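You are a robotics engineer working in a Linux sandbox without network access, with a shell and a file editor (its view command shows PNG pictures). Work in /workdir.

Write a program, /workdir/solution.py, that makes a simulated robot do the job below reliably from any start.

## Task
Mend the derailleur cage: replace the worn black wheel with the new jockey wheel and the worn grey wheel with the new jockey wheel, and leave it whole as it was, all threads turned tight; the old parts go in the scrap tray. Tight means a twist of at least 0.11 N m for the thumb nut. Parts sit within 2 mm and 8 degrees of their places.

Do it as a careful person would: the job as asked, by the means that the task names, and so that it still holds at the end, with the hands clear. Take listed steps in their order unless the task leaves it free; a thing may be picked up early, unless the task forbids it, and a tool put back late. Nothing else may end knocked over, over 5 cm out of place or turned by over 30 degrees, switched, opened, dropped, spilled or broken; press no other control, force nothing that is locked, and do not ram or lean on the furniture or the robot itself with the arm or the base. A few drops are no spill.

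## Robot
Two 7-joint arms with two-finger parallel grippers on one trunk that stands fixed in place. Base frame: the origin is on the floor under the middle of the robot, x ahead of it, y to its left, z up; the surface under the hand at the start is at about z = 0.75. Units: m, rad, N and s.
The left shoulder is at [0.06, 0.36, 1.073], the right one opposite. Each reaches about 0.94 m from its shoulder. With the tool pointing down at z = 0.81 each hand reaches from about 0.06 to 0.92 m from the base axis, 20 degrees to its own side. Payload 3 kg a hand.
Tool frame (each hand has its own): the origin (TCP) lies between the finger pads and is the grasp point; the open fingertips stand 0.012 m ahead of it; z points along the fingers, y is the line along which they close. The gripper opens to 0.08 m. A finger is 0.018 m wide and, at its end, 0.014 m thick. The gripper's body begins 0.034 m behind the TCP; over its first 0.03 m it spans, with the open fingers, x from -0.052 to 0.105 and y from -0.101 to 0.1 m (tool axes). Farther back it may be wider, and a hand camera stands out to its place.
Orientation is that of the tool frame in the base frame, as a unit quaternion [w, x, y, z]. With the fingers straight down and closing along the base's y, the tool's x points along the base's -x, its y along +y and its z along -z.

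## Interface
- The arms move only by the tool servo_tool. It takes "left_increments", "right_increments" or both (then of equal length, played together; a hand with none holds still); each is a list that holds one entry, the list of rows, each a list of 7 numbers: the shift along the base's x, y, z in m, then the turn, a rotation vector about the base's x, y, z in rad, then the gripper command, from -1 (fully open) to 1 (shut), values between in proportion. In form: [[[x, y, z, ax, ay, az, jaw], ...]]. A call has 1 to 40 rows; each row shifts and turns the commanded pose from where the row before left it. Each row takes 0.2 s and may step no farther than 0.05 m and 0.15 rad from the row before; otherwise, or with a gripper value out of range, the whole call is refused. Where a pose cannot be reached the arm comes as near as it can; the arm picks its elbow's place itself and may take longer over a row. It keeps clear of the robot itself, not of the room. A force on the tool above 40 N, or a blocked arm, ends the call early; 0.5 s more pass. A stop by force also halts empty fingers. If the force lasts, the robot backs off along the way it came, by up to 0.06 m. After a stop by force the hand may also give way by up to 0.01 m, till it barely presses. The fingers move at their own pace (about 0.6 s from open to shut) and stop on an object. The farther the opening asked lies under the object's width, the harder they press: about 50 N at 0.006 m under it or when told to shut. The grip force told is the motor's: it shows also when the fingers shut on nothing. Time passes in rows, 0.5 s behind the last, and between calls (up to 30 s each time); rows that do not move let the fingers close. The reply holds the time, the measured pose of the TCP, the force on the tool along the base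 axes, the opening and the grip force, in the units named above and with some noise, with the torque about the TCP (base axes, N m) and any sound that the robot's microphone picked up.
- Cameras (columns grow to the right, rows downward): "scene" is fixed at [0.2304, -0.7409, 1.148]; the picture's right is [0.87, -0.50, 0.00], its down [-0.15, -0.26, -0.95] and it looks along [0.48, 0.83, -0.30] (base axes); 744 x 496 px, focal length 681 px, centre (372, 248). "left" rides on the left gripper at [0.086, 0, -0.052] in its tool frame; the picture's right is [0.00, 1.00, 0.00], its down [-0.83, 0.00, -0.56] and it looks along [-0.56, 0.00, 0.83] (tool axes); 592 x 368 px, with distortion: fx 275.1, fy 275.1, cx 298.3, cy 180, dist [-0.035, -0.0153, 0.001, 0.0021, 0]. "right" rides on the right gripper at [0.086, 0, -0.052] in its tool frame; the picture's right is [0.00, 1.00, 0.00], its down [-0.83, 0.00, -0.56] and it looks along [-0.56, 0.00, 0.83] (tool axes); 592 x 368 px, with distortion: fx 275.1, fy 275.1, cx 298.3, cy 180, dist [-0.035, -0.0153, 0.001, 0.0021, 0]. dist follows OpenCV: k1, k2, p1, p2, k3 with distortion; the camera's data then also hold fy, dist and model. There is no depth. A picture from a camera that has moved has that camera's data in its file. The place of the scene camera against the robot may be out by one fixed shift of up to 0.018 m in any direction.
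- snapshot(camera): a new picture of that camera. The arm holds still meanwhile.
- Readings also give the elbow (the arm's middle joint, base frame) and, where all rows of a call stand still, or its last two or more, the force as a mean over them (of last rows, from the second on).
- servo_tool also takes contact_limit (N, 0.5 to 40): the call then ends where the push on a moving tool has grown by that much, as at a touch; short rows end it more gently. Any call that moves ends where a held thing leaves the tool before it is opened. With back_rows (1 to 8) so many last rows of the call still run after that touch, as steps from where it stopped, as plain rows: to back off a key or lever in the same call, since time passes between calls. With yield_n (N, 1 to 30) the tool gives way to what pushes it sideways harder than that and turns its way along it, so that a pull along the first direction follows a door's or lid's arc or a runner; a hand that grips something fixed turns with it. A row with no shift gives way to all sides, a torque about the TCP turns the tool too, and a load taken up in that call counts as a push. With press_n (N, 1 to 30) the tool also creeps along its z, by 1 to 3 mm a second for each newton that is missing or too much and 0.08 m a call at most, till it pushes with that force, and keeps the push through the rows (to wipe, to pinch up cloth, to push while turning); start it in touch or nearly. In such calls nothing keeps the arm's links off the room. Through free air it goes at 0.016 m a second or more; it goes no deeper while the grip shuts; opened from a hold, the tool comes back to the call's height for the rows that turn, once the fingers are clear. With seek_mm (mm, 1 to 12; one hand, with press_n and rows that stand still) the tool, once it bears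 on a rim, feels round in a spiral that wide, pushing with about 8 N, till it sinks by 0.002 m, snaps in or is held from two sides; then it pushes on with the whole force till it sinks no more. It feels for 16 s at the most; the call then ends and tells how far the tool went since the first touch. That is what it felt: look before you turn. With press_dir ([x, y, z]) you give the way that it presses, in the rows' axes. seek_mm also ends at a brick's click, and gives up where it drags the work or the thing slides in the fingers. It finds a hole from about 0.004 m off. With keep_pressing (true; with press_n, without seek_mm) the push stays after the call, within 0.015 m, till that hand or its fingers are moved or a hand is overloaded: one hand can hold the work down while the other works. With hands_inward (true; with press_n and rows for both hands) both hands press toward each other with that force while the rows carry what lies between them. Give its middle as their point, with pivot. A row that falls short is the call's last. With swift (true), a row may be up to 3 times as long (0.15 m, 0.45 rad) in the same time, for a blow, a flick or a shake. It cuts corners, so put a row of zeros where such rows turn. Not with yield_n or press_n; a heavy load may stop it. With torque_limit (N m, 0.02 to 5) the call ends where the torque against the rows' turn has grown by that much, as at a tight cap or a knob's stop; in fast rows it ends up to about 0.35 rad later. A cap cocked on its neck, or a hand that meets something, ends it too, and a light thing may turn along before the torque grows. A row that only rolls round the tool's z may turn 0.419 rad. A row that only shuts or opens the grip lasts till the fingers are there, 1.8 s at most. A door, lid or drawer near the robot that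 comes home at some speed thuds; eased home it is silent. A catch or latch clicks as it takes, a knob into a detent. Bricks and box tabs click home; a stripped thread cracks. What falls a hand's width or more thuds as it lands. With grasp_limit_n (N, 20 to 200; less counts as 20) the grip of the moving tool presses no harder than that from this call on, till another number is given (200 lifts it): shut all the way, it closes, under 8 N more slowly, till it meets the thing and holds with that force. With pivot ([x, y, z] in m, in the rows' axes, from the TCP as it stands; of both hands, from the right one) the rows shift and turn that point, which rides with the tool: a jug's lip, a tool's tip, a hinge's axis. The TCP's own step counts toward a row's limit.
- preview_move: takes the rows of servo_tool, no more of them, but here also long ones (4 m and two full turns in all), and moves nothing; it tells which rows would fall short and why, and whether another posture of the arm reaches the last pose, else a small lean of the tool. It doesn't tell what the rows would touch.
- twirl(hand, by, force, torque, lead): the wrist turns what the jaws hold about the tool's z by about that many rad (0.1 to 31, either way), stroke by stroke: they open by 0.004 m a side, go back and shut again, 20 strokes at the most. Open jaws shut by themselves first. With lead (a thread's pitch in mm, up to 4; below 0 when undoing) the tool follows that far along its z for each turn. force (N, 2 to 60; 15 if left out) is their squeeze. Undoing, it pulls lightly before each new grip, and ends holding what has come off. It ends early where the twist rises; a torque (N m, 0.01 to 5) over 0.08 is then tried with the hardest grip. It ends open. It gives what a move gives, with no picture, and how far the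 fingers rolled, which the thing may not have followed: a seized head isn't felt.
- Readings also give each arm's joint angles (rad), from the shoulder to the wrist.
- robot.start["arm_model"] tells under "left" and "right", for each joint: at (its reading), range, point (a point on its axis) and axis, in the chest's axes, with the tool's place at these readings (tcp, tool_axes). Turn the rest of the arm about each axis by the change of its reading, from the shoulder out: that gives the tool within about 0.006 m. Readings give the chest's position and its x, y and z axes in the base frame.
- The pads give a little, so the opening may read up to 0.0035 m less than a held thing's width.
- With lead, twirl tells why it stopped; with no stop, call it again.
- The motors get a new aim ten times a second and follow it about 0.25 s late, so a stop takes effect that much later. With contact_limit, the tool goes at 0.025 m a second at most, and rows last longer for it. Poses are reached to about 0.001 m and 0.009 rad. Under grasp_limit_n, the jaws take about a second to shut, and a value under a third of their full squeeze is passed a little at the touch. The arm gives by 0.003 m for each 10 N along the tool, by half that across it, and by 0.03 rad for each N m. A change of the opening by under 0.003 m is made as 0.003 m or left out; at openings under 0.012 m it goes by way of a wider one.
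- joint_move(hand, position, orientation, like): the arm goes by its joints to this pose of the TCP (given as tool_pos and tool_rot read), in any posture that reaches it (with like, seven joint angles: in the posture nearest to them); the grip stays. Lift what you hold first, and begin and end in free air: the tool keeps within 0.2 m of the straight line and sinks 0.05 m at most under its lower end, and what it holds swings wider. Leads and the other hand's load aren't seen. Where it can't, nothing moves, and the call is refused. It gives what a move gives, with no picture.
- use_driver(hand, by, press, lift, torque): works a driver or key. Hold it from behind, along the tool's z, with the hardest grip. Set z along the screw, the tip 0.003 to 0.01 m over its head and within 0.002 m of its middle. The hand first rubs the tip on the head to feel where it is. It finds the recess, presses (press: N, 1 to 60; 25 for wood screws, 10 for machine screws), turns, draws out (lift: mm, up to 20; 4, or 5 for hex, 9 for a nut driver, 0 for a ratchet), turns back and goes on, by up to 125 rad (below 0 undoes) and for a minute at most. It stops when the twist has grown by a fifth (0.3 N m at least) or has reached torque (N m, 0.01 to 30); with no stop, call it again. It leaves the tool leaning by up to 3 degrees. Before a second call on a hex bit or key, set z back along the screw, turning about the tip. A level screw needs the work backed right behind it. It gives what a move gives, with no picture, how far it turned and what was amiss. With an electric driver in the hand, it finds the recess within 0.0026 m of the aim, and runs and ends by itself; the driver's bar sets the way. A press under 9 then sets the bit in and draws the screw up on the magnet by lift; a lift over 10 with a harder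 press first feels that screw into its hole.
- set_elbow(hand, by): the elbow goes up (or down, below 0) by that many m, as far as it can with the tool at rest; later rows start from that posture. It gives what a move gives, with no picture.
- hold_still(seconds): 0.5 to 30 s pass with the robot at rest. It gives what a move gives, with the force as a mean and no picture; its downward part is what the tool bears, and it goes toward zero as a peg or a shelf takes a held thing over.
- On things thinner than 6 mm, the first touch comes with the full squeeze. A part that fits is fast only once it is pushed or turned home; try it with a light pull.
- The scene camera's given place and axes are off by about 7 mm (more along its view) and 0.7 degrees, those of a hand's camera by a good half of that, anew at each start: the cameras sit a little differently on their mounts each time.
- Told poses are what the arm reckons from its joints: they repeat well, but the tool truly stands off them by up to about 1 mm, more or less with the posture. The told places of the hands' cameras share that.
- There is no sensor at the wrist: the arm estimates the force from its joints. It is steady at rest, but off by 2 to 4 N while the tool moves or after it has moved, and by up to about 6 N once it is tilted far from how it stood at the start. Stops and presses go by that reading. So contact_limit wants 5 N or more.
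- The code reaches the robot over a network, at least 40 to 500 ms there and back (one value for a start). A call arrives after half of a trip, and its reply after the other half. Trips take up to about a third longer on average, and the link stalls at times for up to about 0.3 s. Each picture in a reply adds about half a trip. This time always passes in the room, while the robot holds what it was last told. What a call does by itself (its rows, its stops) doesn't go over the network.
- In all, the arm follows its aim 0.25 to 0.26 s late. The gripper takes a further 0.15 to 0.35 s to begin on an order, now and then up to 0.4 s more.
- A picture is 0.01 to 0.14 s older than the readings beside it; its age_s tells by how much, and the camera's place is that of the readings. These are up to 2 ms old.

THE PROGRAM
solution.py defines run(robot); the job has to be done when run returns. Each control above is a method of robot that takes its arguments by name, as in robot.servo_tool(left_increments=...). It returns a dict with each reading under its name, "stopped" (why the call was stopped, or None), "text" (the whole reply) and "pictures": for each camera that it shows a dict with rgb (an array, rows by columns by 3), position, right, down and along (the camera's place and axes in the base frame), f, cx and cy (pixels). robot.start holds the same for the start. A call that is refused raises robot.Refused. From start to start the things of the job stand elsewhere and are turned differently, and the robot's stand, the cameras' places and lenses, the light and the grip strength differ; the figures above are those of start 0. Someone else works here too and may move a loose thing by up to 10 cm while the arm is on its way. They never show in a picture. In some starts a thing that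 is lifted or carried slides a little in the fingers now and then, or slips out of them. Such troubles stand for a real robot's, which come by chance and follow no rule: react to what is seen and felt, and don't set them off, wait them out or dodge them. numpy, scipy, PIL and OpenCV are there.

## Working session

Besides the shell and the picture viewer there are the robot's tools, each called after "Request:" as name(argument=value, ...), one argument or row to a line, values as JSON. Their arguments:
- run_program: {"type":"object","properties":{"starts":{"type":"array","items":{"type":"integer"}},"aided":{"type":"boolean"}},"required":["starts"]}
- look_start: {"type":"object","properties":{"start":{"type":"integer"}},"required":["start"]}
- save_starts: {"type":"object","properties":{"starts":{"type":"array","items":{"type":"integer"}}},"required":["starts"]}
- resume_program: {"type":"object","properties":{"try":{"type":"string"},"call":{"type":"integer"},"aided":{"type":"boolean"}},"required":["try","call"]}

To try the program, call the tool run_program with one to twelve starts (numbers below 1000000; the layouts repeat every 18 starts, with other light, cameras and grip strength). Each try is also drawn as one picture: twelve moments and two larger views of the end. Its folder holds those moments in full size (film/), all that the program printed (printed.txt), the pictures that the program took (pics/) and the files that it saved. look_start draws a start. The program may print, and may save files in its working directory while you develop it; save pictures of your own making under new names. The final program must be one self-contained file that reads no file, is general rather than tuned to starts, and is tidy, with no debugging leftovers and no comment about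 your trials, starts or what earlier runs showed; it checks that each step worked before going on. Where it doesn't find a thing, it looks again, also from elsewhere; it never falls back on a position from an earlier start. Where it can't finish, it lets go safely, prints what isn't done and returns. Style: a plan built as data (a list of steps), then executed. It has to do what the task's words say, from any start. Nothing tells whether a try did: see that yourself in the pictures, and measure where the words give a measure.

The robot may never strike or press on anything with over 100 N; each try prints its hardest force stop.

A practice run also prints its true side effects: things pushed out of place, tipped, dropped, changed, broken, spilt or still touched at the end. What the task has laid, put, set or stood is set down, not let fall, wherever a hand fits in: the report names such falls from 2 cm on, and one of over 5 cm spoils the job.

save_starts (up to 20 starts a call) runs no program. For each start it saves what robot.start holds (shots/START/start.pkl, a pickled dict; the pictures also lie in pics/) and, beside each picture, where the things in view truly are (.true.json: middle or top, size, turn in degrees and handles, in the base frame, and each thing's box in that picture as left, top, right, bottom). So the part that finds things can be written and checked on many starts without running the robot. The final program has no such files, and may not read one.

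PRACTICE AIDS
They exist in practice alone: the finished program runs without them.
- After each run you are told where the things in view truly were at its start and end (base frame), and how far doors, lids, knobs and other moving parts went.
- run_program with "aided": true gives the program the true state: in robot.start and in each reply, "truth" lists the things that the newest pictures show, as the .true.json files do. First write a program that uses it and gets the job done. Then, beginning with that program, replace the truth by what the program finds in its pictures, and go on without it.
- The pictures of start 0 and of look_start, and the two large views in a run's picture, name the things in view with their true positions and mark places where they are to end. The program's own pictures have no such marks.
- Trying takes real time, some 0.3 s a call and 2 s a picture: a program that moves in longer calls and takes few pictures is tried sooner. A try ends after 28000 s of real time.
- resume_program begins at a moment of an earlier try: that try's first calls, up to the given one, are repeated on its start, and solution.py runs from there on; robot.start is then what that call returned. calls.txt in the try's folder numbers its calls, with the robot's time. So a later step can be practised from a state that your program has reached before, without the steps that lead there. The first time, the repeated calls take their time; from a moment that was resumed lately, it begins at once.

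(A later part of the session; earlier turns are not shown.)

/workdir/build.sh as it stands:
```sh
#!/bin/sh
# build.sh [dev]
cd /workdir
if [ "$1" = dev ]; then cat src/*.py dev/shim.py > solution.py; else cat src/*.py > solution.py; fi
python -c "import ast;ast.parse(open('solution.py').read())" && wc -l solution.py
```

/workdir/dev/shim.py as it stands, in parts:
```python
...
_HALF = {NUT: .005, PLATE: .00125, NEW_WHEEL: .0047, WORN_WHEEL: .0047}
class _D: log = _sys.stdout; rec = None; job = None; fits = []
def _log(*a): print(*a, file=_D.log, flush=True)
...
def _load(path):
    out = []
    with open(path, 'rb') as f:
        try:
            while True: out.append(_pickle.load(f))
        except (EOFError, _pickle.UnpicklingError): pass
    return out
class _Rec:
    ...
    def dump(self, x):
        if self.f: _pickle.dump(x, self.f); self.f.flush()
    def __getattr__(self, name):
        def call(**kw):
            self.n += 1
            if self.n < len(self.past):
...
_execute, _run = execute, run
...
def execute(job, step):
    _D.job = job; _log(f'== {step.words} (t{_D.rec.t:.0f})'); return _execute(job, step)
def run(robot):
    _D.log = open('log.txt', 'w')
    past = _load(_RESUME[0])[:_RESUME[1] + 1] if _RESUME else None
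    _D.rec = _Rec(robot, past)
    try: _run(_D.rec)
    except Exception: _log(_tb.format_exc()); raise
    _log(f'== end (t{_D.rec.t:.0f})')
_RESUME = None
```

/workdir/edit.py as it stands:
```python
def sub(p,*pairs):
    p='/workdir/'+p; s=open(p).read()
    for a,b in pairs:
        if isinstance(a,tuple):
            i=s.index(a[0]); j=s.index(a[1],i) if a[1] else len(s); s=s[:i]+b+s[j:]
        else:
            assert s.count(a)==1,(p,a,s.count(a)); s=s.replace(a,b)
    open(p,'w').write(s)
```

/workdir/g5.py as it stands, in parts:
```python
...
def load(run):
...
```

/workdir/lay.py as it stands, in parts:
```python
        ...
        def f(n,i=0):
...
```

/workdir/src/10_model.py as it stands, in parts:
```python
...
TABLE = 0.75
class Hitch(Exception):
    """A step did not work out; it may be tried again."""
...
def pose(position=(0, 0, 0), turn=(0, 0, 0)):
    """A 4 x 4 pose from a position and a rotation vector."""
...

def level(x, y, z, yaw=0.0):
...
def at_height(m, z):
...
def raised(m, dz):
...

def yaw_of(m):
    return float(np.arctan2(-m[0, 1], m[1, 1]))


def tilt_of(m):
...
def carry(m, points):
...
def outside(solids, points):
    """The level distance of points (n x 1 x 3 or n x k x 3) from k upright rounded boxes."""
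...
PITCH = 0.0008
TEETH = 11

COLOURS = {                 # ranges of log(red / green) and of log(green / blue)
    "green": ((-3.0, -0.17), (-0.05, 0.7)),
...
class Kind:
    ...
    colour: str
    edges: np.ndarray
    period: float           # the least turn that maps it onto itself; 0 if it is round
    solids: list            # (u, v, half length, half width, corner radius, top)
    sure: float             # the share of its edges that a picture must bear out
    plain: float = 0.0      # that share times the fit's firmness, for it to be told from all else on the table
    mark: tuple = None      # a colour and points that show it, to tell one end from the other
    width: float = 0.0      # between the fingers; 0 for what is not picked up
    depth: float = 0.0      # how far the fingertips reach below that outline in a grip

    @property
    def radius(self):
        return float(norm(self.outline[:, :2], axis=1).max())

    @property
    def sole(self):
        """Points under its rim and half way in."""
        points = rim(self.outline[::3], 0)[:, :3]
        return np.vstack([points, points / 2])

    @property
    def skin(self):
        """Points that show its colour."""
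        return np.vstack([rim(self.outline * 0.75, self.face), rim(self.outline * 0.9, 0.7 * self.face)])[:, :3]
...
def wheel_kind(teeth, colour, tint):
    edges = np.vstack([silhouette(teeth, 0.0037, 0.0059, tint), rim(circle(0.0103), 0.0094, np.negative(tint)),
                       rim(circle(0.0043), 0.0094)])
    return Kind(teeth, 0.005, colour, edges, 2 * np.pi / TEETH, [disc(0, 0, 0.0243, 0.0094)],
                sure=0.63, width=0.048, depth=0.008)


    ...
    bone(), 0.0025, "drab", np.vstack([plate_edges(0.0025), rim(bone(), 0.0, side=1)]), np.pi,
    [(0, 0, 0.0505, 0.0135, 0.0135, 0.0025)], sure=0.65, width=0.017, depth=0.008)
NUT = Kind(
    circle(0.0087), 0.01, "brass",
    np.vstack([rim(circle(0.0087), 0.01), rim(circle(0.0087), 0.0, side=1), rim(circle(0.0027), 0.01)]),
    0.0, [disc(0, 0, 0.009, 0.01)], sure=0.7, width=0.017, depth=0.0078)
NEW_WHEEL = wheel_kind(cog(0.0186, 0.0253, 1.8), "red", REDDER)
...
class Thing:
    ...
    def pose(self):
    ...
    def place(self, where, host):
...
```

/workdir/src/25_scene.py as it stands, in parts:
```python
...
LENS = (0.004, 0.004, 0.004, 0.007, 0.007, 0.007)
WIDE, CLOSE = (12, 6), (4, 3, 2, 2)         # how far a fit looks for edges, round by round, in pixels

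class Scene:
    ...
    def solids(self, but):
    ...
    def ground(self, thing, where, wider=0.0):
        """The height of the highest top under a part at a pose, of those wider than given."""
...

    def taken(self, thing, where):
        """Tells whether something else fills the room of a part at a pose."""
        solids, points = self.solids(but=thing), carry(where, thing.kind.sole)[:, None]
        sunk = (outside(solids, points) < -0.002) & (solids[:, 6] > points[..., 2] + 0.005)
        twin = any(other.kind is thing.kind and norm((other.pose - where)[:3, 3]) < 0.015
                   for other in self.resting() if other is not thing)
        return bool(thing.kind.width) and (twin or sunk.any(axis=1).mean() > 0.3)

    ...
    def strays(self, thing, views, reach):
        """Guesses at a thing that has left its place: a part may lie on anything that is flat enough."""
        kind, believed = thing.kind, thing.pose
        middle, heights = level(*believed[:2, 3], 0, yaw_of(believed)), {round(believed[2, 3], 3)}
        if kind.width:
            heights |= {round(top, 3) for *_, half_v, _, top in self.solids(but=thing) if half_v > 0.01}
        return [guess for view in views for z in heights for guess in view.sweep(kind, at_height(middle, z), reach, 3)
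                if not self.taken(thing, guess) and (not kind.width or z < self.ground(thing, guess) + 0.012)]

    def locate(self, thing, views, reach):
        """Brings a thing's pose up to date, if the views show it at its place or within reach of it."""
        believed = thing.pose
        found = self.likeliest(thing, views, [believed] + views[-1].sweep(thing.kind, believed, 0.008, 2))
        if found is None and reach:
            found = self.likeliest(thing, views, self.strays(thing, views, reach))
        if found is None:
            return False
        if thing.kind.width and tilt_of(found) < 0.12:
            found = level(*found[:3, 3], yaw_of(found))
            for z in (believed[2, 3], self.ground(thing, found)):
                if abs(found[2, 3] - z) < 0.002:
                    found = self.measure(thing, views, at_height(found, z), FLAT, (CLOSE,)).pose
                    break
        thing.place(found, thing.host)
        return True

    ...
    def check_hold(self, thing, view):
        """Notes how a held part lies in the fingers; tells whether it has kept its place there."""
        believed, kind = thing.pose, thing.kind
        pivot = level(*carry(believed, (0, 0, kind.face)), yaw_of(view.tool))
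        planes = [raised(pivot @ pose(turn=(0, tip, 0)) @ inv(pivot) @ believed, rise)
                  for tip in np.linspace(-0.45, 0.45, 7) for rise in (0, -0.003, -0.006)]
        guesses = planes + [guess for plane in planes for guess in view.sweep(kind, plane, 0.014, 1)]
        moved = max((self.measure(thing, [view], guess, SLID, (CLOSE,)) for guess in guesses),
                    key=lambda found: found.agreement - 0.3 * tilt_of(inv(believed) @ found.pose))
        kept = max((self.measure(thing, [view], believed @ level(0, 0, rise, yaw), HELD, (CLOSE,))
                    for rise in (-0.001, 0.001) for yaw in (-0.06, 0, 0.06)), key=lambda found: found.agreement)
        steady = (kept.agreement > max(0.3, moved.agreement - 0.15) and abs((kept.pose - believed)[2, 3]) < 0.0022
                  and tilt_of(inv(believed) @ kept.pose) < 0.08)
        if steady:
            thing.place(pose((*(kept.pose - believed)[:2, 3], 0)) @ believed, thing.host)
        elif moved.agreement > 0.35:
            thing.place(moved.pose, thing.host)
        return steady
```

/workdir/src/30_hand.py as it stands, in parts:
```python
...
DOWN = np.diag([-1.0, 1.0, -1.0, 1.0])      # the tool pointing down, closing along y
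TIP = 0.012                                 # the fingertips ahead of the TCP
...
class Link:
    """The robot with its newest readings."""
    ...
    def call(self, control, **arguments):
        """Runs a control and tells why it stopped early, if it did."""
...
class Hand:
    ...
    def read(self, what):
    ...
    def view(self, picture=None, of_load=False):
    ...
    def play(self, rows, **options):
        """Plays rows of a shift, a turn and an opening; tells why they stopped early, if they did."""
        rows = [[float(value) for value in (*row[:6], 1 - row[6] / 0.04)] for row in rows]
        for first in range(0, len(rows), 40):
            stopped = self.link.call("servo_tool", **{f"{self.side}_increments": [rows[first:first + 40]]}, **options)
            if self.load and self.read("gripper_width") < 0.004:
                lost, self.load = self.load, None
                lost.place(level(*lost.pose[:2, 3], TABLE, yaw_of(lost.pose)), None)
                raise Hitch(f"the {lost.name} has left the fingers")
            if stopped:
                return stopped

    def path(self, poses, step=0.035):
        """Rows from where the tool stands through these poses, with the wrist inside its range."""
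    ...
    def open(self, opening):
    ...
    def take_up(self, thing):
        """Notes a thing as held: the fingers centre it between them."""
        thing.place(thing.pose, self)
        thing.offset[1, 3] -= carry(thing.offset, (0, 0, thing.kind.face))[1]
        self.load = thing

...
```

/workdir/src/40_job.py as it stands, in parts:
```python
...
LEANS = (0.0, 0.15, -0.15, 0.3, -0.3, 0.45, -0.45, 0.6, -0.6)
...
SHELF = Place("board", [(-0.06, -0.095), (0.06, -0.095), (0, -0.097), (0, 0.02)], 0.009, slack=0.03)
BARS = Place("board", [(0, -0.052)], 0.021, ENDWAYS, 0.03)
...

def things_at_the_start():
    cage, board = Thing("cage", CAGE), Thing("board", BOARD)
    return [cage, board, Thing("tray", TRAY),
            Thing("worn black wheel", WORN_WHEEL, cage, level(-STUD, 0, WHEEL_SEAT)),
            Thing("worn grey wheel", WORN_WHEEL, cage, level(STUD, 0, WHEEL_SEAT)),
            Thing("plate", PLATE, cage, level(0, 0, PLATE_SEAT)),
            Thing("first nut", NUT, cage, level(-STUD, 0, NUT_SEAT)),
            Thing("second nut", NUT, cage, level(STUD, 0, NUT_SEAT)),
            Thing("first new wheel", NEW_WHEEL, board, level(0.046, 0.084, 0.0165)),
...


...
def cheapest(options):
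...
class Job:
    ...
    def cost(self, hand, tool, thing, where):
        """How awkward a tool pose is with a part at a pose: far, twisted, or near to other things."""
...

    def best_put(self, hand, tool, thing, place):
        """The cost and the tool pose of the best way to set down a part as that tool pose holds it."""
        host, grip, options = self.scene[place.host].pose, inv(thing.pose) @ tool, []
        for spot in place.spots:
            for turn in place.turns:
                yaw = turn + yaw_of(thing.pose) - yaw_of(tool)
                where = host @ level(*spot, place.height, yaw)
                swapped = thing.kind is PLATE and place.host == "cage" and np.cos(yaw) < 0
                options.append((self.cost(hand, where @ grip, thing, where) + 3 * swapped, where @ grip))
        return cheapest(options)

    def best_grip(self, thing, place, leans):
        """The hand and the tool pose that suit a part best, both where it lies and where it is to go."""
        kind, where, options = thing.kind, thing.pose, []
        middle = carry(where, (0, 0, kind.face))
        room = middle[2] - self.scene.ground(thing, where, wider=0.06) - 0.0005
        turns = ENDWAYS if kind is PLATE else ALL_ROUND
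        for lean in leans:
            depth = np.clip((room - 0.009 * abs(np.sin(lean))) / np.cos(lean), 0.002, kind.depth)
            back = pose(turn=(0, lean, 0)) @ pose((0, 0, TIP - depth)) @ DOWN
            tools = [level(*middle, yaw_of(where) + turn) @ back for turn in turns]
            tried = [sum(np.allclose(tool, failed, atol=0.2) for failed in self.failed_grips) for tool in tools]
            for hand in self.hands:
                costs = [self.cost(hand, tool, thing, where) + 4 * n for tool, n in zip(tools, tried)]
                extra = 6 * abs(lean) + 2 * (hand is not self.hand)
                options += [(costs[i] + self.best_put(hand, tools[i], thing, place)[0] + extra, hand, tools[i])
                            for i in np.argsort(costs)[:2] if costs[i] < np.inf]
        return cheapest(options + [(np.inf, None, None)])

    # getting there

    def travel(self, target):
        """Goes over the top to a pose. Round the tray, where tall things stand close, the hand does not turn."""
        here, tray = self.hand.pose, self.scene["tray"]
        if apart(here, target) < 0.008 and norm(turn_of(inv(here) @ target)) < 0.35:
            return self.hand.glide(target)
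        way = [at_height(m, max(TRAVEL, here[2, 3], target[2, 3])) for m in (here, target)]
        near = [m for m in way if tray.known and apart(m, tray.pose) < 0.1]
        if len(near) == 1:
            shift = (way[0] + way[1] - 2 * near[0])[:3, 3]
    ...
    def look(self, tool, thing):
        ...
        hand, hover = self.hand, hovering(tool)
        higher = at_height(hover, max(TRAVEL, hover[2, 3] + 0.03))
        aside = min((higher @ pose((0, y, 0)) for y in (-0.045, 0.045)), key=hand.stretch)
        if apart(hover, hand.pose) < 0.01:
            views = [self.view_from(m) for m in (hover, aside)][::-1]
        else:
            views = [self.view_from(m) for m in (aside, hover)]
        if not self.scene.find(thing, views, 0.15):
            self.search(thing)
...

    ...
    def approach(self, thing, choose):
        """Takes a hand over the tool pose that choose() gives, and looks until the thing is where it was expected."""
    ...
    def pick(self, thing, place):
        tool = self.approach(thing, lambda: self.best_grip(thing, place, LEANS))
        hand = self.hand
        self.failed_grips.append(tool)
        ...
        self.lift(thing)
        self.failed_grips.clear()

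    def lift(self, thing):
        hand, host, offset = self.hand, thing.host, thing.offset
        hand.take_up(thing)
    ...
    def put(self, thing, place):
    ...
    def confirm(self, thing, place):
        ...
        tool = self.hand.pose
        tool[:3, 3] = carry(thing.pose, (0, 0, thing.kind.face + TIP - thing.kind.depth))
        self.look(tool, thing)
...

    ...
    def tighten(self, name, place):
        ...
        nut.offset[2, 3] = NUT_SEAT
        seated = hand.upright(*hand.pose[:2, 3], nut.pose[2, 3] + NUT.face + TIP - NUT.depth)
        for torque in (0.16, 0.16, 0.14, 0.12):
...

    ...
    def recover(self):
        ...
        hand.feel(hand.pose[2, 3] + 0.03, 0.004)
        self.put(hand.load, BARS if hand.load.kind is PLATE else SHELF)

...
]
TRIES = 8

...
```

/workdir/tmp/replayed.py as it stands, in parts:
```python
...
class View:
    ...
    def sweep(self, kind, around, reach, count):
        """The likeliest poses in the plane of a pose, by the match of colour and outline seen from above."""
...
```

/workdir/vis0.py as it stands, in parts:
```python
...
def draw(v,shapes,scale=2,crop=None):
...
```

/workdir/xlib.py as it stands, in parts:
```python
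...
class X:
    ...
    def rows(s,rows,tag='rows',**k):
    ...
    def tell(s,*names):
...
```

```bash
cd /workdir && cp -r src tmp/src_010 && python - <<'E'
from edit import sub
sub('src/10_model.py',
("""    depth: float = 0.0      # how far the fingertips reach below that outline in a grip

    @property
    def radius(self):
""","""    depth: float = 0.0      # how far the fingertips reach below its middle in a grip

    @property
    def middle(self):
        return 0, 0, self.solids[0][-1] / 2

    @property
    def radius(self):
"""),
("sure=0.63, width=0.048, depth=0.008)","sure=0.63, width=0.048, depth=0.0077)"),
("sure=0.65, width=0.017, depth=0.008)","sure=0.65, width=0.017, depth=0.0068)"),
("sure=0.7, width=0.017, depth=0.0078)","sure=0.7, width=0.017, depth=0.0028)"),
("""def yaw_of(m):""","""def turned_about(point, turn, m):
    return pose(point, turn) @ pose(-point) @ m


def yaw_of(m):"""),
("""    @property
    def known(self):""","""    @property
    def middle(self):
        return carry(self.pose, self.kind.middle)

    @property
    def known(self):"""),
)
sub('src/25_scene.py',
("""        return [guess for view in views for z in heights for guess in view.sweep(kind, at_height(middle, z), reach, 3)
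                if not self.taken(thing, guess) and (not kind.width or z < self.ground(thing, guess) + 0.012)]
""","""        guesses = [m for view in views for z in heights for m in view.sweep(kind, at_height(middle, z), reach, 3)
                   if not self.taken(thing, m) and (not kind.width or z < self.ground(thing, m) + 0.012)]
        return guesses + [m @ roll for m in guesses for roll in ON_ITS_SIDE if kind is NUT]
"""),
("""WIDE, CLOSE =""","""ASKEW = 0.12                                # a part that is tilted by more does not lie flat
ON_ITS_SIDE = [level(0, 0, NUT.radius, yaw) @ pose(turn=(0, np.pi / 2, 0)) @ inv(pose(NUT.middle))
               for yaw in np.arange(12) * np.pi / 6]
WIDE, CLOSE ="""),
("tilt_of(found) < 0.12:","tilt_of(found) < ASKEW:"),
("""        pivot = level(*carry(believed, (0, 0, kind.face)), yaw_of(view.tool))
        planes = [raised(pivot @ pose(turn=(0, tip, 0)) @ inv(pivot) @ believed, rise)
""","""        planes = [raised(turned_about(thing.middle, tip * view.tool[:3, 1], believed), rise)
"""),
)
sub('src/30_hand.py',("carry(thing.offset, (0, 0, thing.kind.face))[1]","carry(thing.offset, thing.kind.middle)[1]"))
sub('src/40_job.py',
(("    def best_put(","    # getting there"),'''    def best_put(self, hand, tool, thing, place):
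        """The cost and the tool pose of the best way to set down a part as that tool pose holds it.

        A nut that was taken up on its side is set on its edge, from where it tips onto its face.
        """
        host, grip, options = self.scene[place.host].pose, inv(thing.pose) @ tool, []
        edge = min(0.6, max(0, tilt_of(grip) - 0.3)) * np.sign(grip[2, 0]) if tilt_of(grip) > 0.7 else 0
        for spot in place.spots:
            for turn in place.turns:
                seat = level(*spot, place.height, turn - yaw_of(grip))
                where = host @ seat @ pose(turn=edge * grip[:3, 1])
                swapped = thing.kind is PLATE and place.host == "cage" and seat[0, 0] < 0
                options.append((self.cost(hand, where @ grip, thing, where) + 3 * swapped, where @ grip))
        return cheapest(options)

    def grips(self, thing, lean):
        """Tool poses that pinch a part with a lean of the tool; off its middle too, if it leans on something."""
        kind, where, middle = thing.kind, thing.pose, thing.middle
        room = middle[2] - self.scene.ground(thing, [middle], wider=0.06) - 0.0005
        depth = np.clip((room - 0.009 * abs(np.sin(lean))) / np.cos(lean), 0.0008, kind.depth)
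        shifts = (0, -0.007, 0.007) if tilt_of(where) > ASKEW and kind is not NUT else (0,)
        return [level(*middle, yaw_of(where) + turn) @ pose(turn=(0, lean, 0)) @ pose((shift, 0, TIP - depth)) @ DOWN
                for turn in (ENDWAYS if kind is PLATE else ALL_ROUND) for shift in shifts]

    def best_grip(self, thing, place, leans):
        """The hand and the tool pose that suit a part best, both where it lies and where it is to go."""
        where, options = thing.pose, [(np.inf, None, None)]
        for lean in leans:
            tools = self.grips(thing, lean)
            flaws = [6 * abs(lean) + 40 * abs(tool[:3, 1] @ where[:3, 2]) + 200 * abs(carry(inv(tool), thing.middle)[0])
                     + 4 * sum(np.allclose(tool, failed, atol=0.2) for failed in self.failed_grips) for tool in tools]
            for hand in self.hands:
                costs = np.add([self.cost(hand, tool, thing, where) for tool in tools], flaws)
                costs += 2 * (hand is not self.hand)
                options += [(costs[i] + self.best_put(hand, tools[i], thing, place)[0], hand, tools[i])
                            for i in np.argsort(costs)[:2] if costs[i] < np.inf]
        return cheapest(options)

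'''),
("carry(thing.pose, (0, 0, thing.kind.face + TIP - thing.kind.depth))","thing.middle + (0, 0, TIP - thing.kind.depth)"),
("nut.pose[2, 3] + NUT.face + TIP - NUT.depth","nut.middle[2] + TIP - NUT.depth"),
)
E
grep -n "ground(" src/*.py
```

```text
src/25_scene.py:31:    def ground(self, thing, where, wider=0.0):
src/25_scene.py:92:                   if not self.taken(thing, m) and (not kind.width or z < self.ground(thing, m) + 0.012)]
src/25_scene.py:105:            for z in (believed[2, 3], self.ground(thing, found)):
src/40_job.py:90:        room = middle[2] - self.scene.ground(thing, [middle], wider=0.06) - 0.0005
```

```bash
cd /workdir && python - <<'E'
from edit import sub
sub('src/25_scene.py',
(("    def ground(","    def taken("),'''    def ground(self, thing, points, wider=0.0):
        """The height of the highest top under some points of a part, of those wider than given."""
        solids = self.solids(but=thing)
        under = (outside(solids, np.reshape(points, (-1, 1, 3))) < 0).any(axis=0)
        return solids[under & (2 * solids[:, 3:5].min(axis=1) > wider), 6].max()

'''),
("""                   if not self.taken(thing, m) and (not kind.width or z < self.ground(thing, m) + 0.012)]""",
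"""                   if not self.taken(thing, m) and z < self.ground(thing, carry(m, kind.sole)) + 0.012]"""),
("self.ground(thing, found)):","self.ground(thing, carry(found, thing.kind.sole))):"))
sub('src/40_job.py',
("        edge = min(0.6, max(0, tilt_of(grip) - 0.3)) * np.sign(grip[2, 0]) if tilt_of(grip) > 0.7 else 0\n",
 "        edge = -np.sign(grip[2, 0]) * min(0.7, tilt_of(grip) - 0.3) if tilt_of(grip) > 0.7 else 0.0\n"),
("""        tool = self.approach(thing, lambda: self.best_grip(thing, place, LEANS))
""","""        tool = self.approach(thing, lambda: self.best_grip(thing, aside(thing) if thing.askew else place, LEANS))
"""),
("""        self.failed_grips.clear()
""","""        self.failed_grips.clear()
        if thing.askew:
            raise Hitch(f"the {thing.name} lay askew and needs a fresh grip")
"""),
("if tilt_of(where) > ASKEW and kind is not NUT","if thing.askew and kind is not NUT"),
("self.put(hand.load, BARS if hand.load.kind is PLATE else SHELF)","self.put(hand.load, aside(hand.load))"),
("""def things_at_the_start():""","""def aside(part):
    return BARS if part.kind is PLATE else SHELF


def things_at_the_start():"""),
("""        aside = min((higher""","""        beside = min((higher"""),
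("(hover, aside)][::-1]","(hover, beside)][::-1]"),("(aside, hover)]","(beside, hover)]"),
("TRIES = 8","TRIES = 10"))
sub('src/10_model.py',("""    @property
    def known(self):""","""    @property
    def askew(self):
        return tilt_of(self.pose) > ASKEW

    @property
    def known(self):"""),
("TEETH = 11\n","TEETH = 11\nASKEW = 0.12                # a part that is tilted by more does not lie flat\n"))
sub('src/25_scene.py',("ASKEW = 0.12                                # a part that is tilted by more does not lie flat\n",""))
sub('src/30_hand.py',
("""            stopped = self.link.call("servo_tool",""","""            before = self.pose
            stopped = self.link.call("servo_tool","""),
("lost.place(level(*lost.pose[:2, 3], TABLE, yaw_of(lost.pose)), None)","lost.place(level(*(before + self.pose)[:2, 3] / 2, TABLE), None)"))
sub('dev/shim.py',
("""    with open(path, 'rb') as f:
        try:
            while True: out.append(_pickle.load(f))
        except (EOFError, _pickle.UnpicklingError): pass
""","""    for p in [path] + [f'{path}{i}' for i in range(1, 30)]:
        if not _os.path.exists(p): break
        with open(p, 'rb') as f:
            try:
                while True: out.append(_pickle.load(f))
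            except (EOFError, _pickle.UnpicklingError): pass
"""),
("""        if self.f: _pickle.dump(x, self.f); self.f.flush()
""","""        if self.f:
            _pickle.dump(x, self.f); self.f.flush()
            if self.f.tell() > 3.5e7: _D.chunk += 1; self.f = open(f'calls.pkl{_D.chunk}', 'wb')
"""),
("job = None; fits = []","job = None; fits = []; chunk = 0; trouble = None; rng = None"),
("""    _D.job = job; _log(f'== {step.words} (t{_D.rec.t:.0f})'); return _execute(job, step)
""","""    _D.job = job; _log(f'== {step.words} (t{_D.rec.t:.0f})')
    if _D.rng is None: _D.rng = np.random.default_rng(int(np.asarray(_D.rec.start['pictures']['left']['rgb'], int).sum()))
    u = _D.rng.random(); _D.draw = _D.rng.random(5)
    _D.trouble = 'drop' if u < _DROP else 'move' if u > 1 - _MOVE else None
    return _execute(job, step)
_approach, _call = Job.approach, Link.call
def _moved_approach(job, thing, choose):
    if _D.trouble == 'move' and thing.known:
        _D.trouble = None; d = _D.draw; root = thing.host if isinstance(thing.host, Thing) else thing
        r, a = 0.03 + 0.07 * d[0], 6.28 * d[1]; m = root.pose
        root.place(level(m[0, 3] + r * np.cos(a), m[1, 3] + r * np.sin(a), m[2, 3], yaw_of(m) + d[2] - .5), root.host); _log(f'!! TEST moved {root.name} by {r:.3f}')
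    return _approach(job, thing, choose)
def _dropping_call(link, control, **kw):
    hand = _D.job.hand
    if _D.trouble == 'drop' and control == 'servo_tool' and hand.load and len(kw) == 1:
        (key, (rows,)), = kw.items()
        if norm(np.array(rows)[:, :2].sum(0)) > 0.1:
            _D.trouble = None; k = 1 + int(_D.draw[0] * (len(rows) - 5)); w = 1 - (hand.read('gripper_width') + 0.006) / 0.04
            _log(f'!! TEST drops {hand.load.name}'); rows = rows[:k] + [r[:6] + [w] for r in rows[k:k + 3]] + rows[k + 3:] + [[0] * 6 + [1]] * 5
            kw = {key: [rows[:40]]}
    return _call(link, control, **kw)
Job.approach, Link.call = _moved_approach, _dropping_call
"""),
("_RESUME = None","_RESUME = None\n_DROP, _MOVE = 0.35, 0.2"))
E
./build.sh dev; sed -i 's/^HULL=/_DROP=_MOVE=0\nHULL=/' fake.py; python fake.py 0 9; sed -n '/def best_put/,/# getting there/p' src/40_job.py | head -5
```

```text
1336 solution.py
The cage is mended and the worn wheels are in the scrap tray.
0 t 725 calls 358 leaflet 0.012 (67, 'left') hands 0.082
The cage is mended and the worn wheels are in the scrap tray.
9 t 777 calls 375 leaflet 0.025 (343, 'right') hands 0.082
    def best_put(self, hand, tool, thing, place):
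        """The cost and the tool pose of the best way to set down a part as that tool pose holds it.

        A nut that was taken up on its side is set on its edge, from where it tips onto its face.
        """
```

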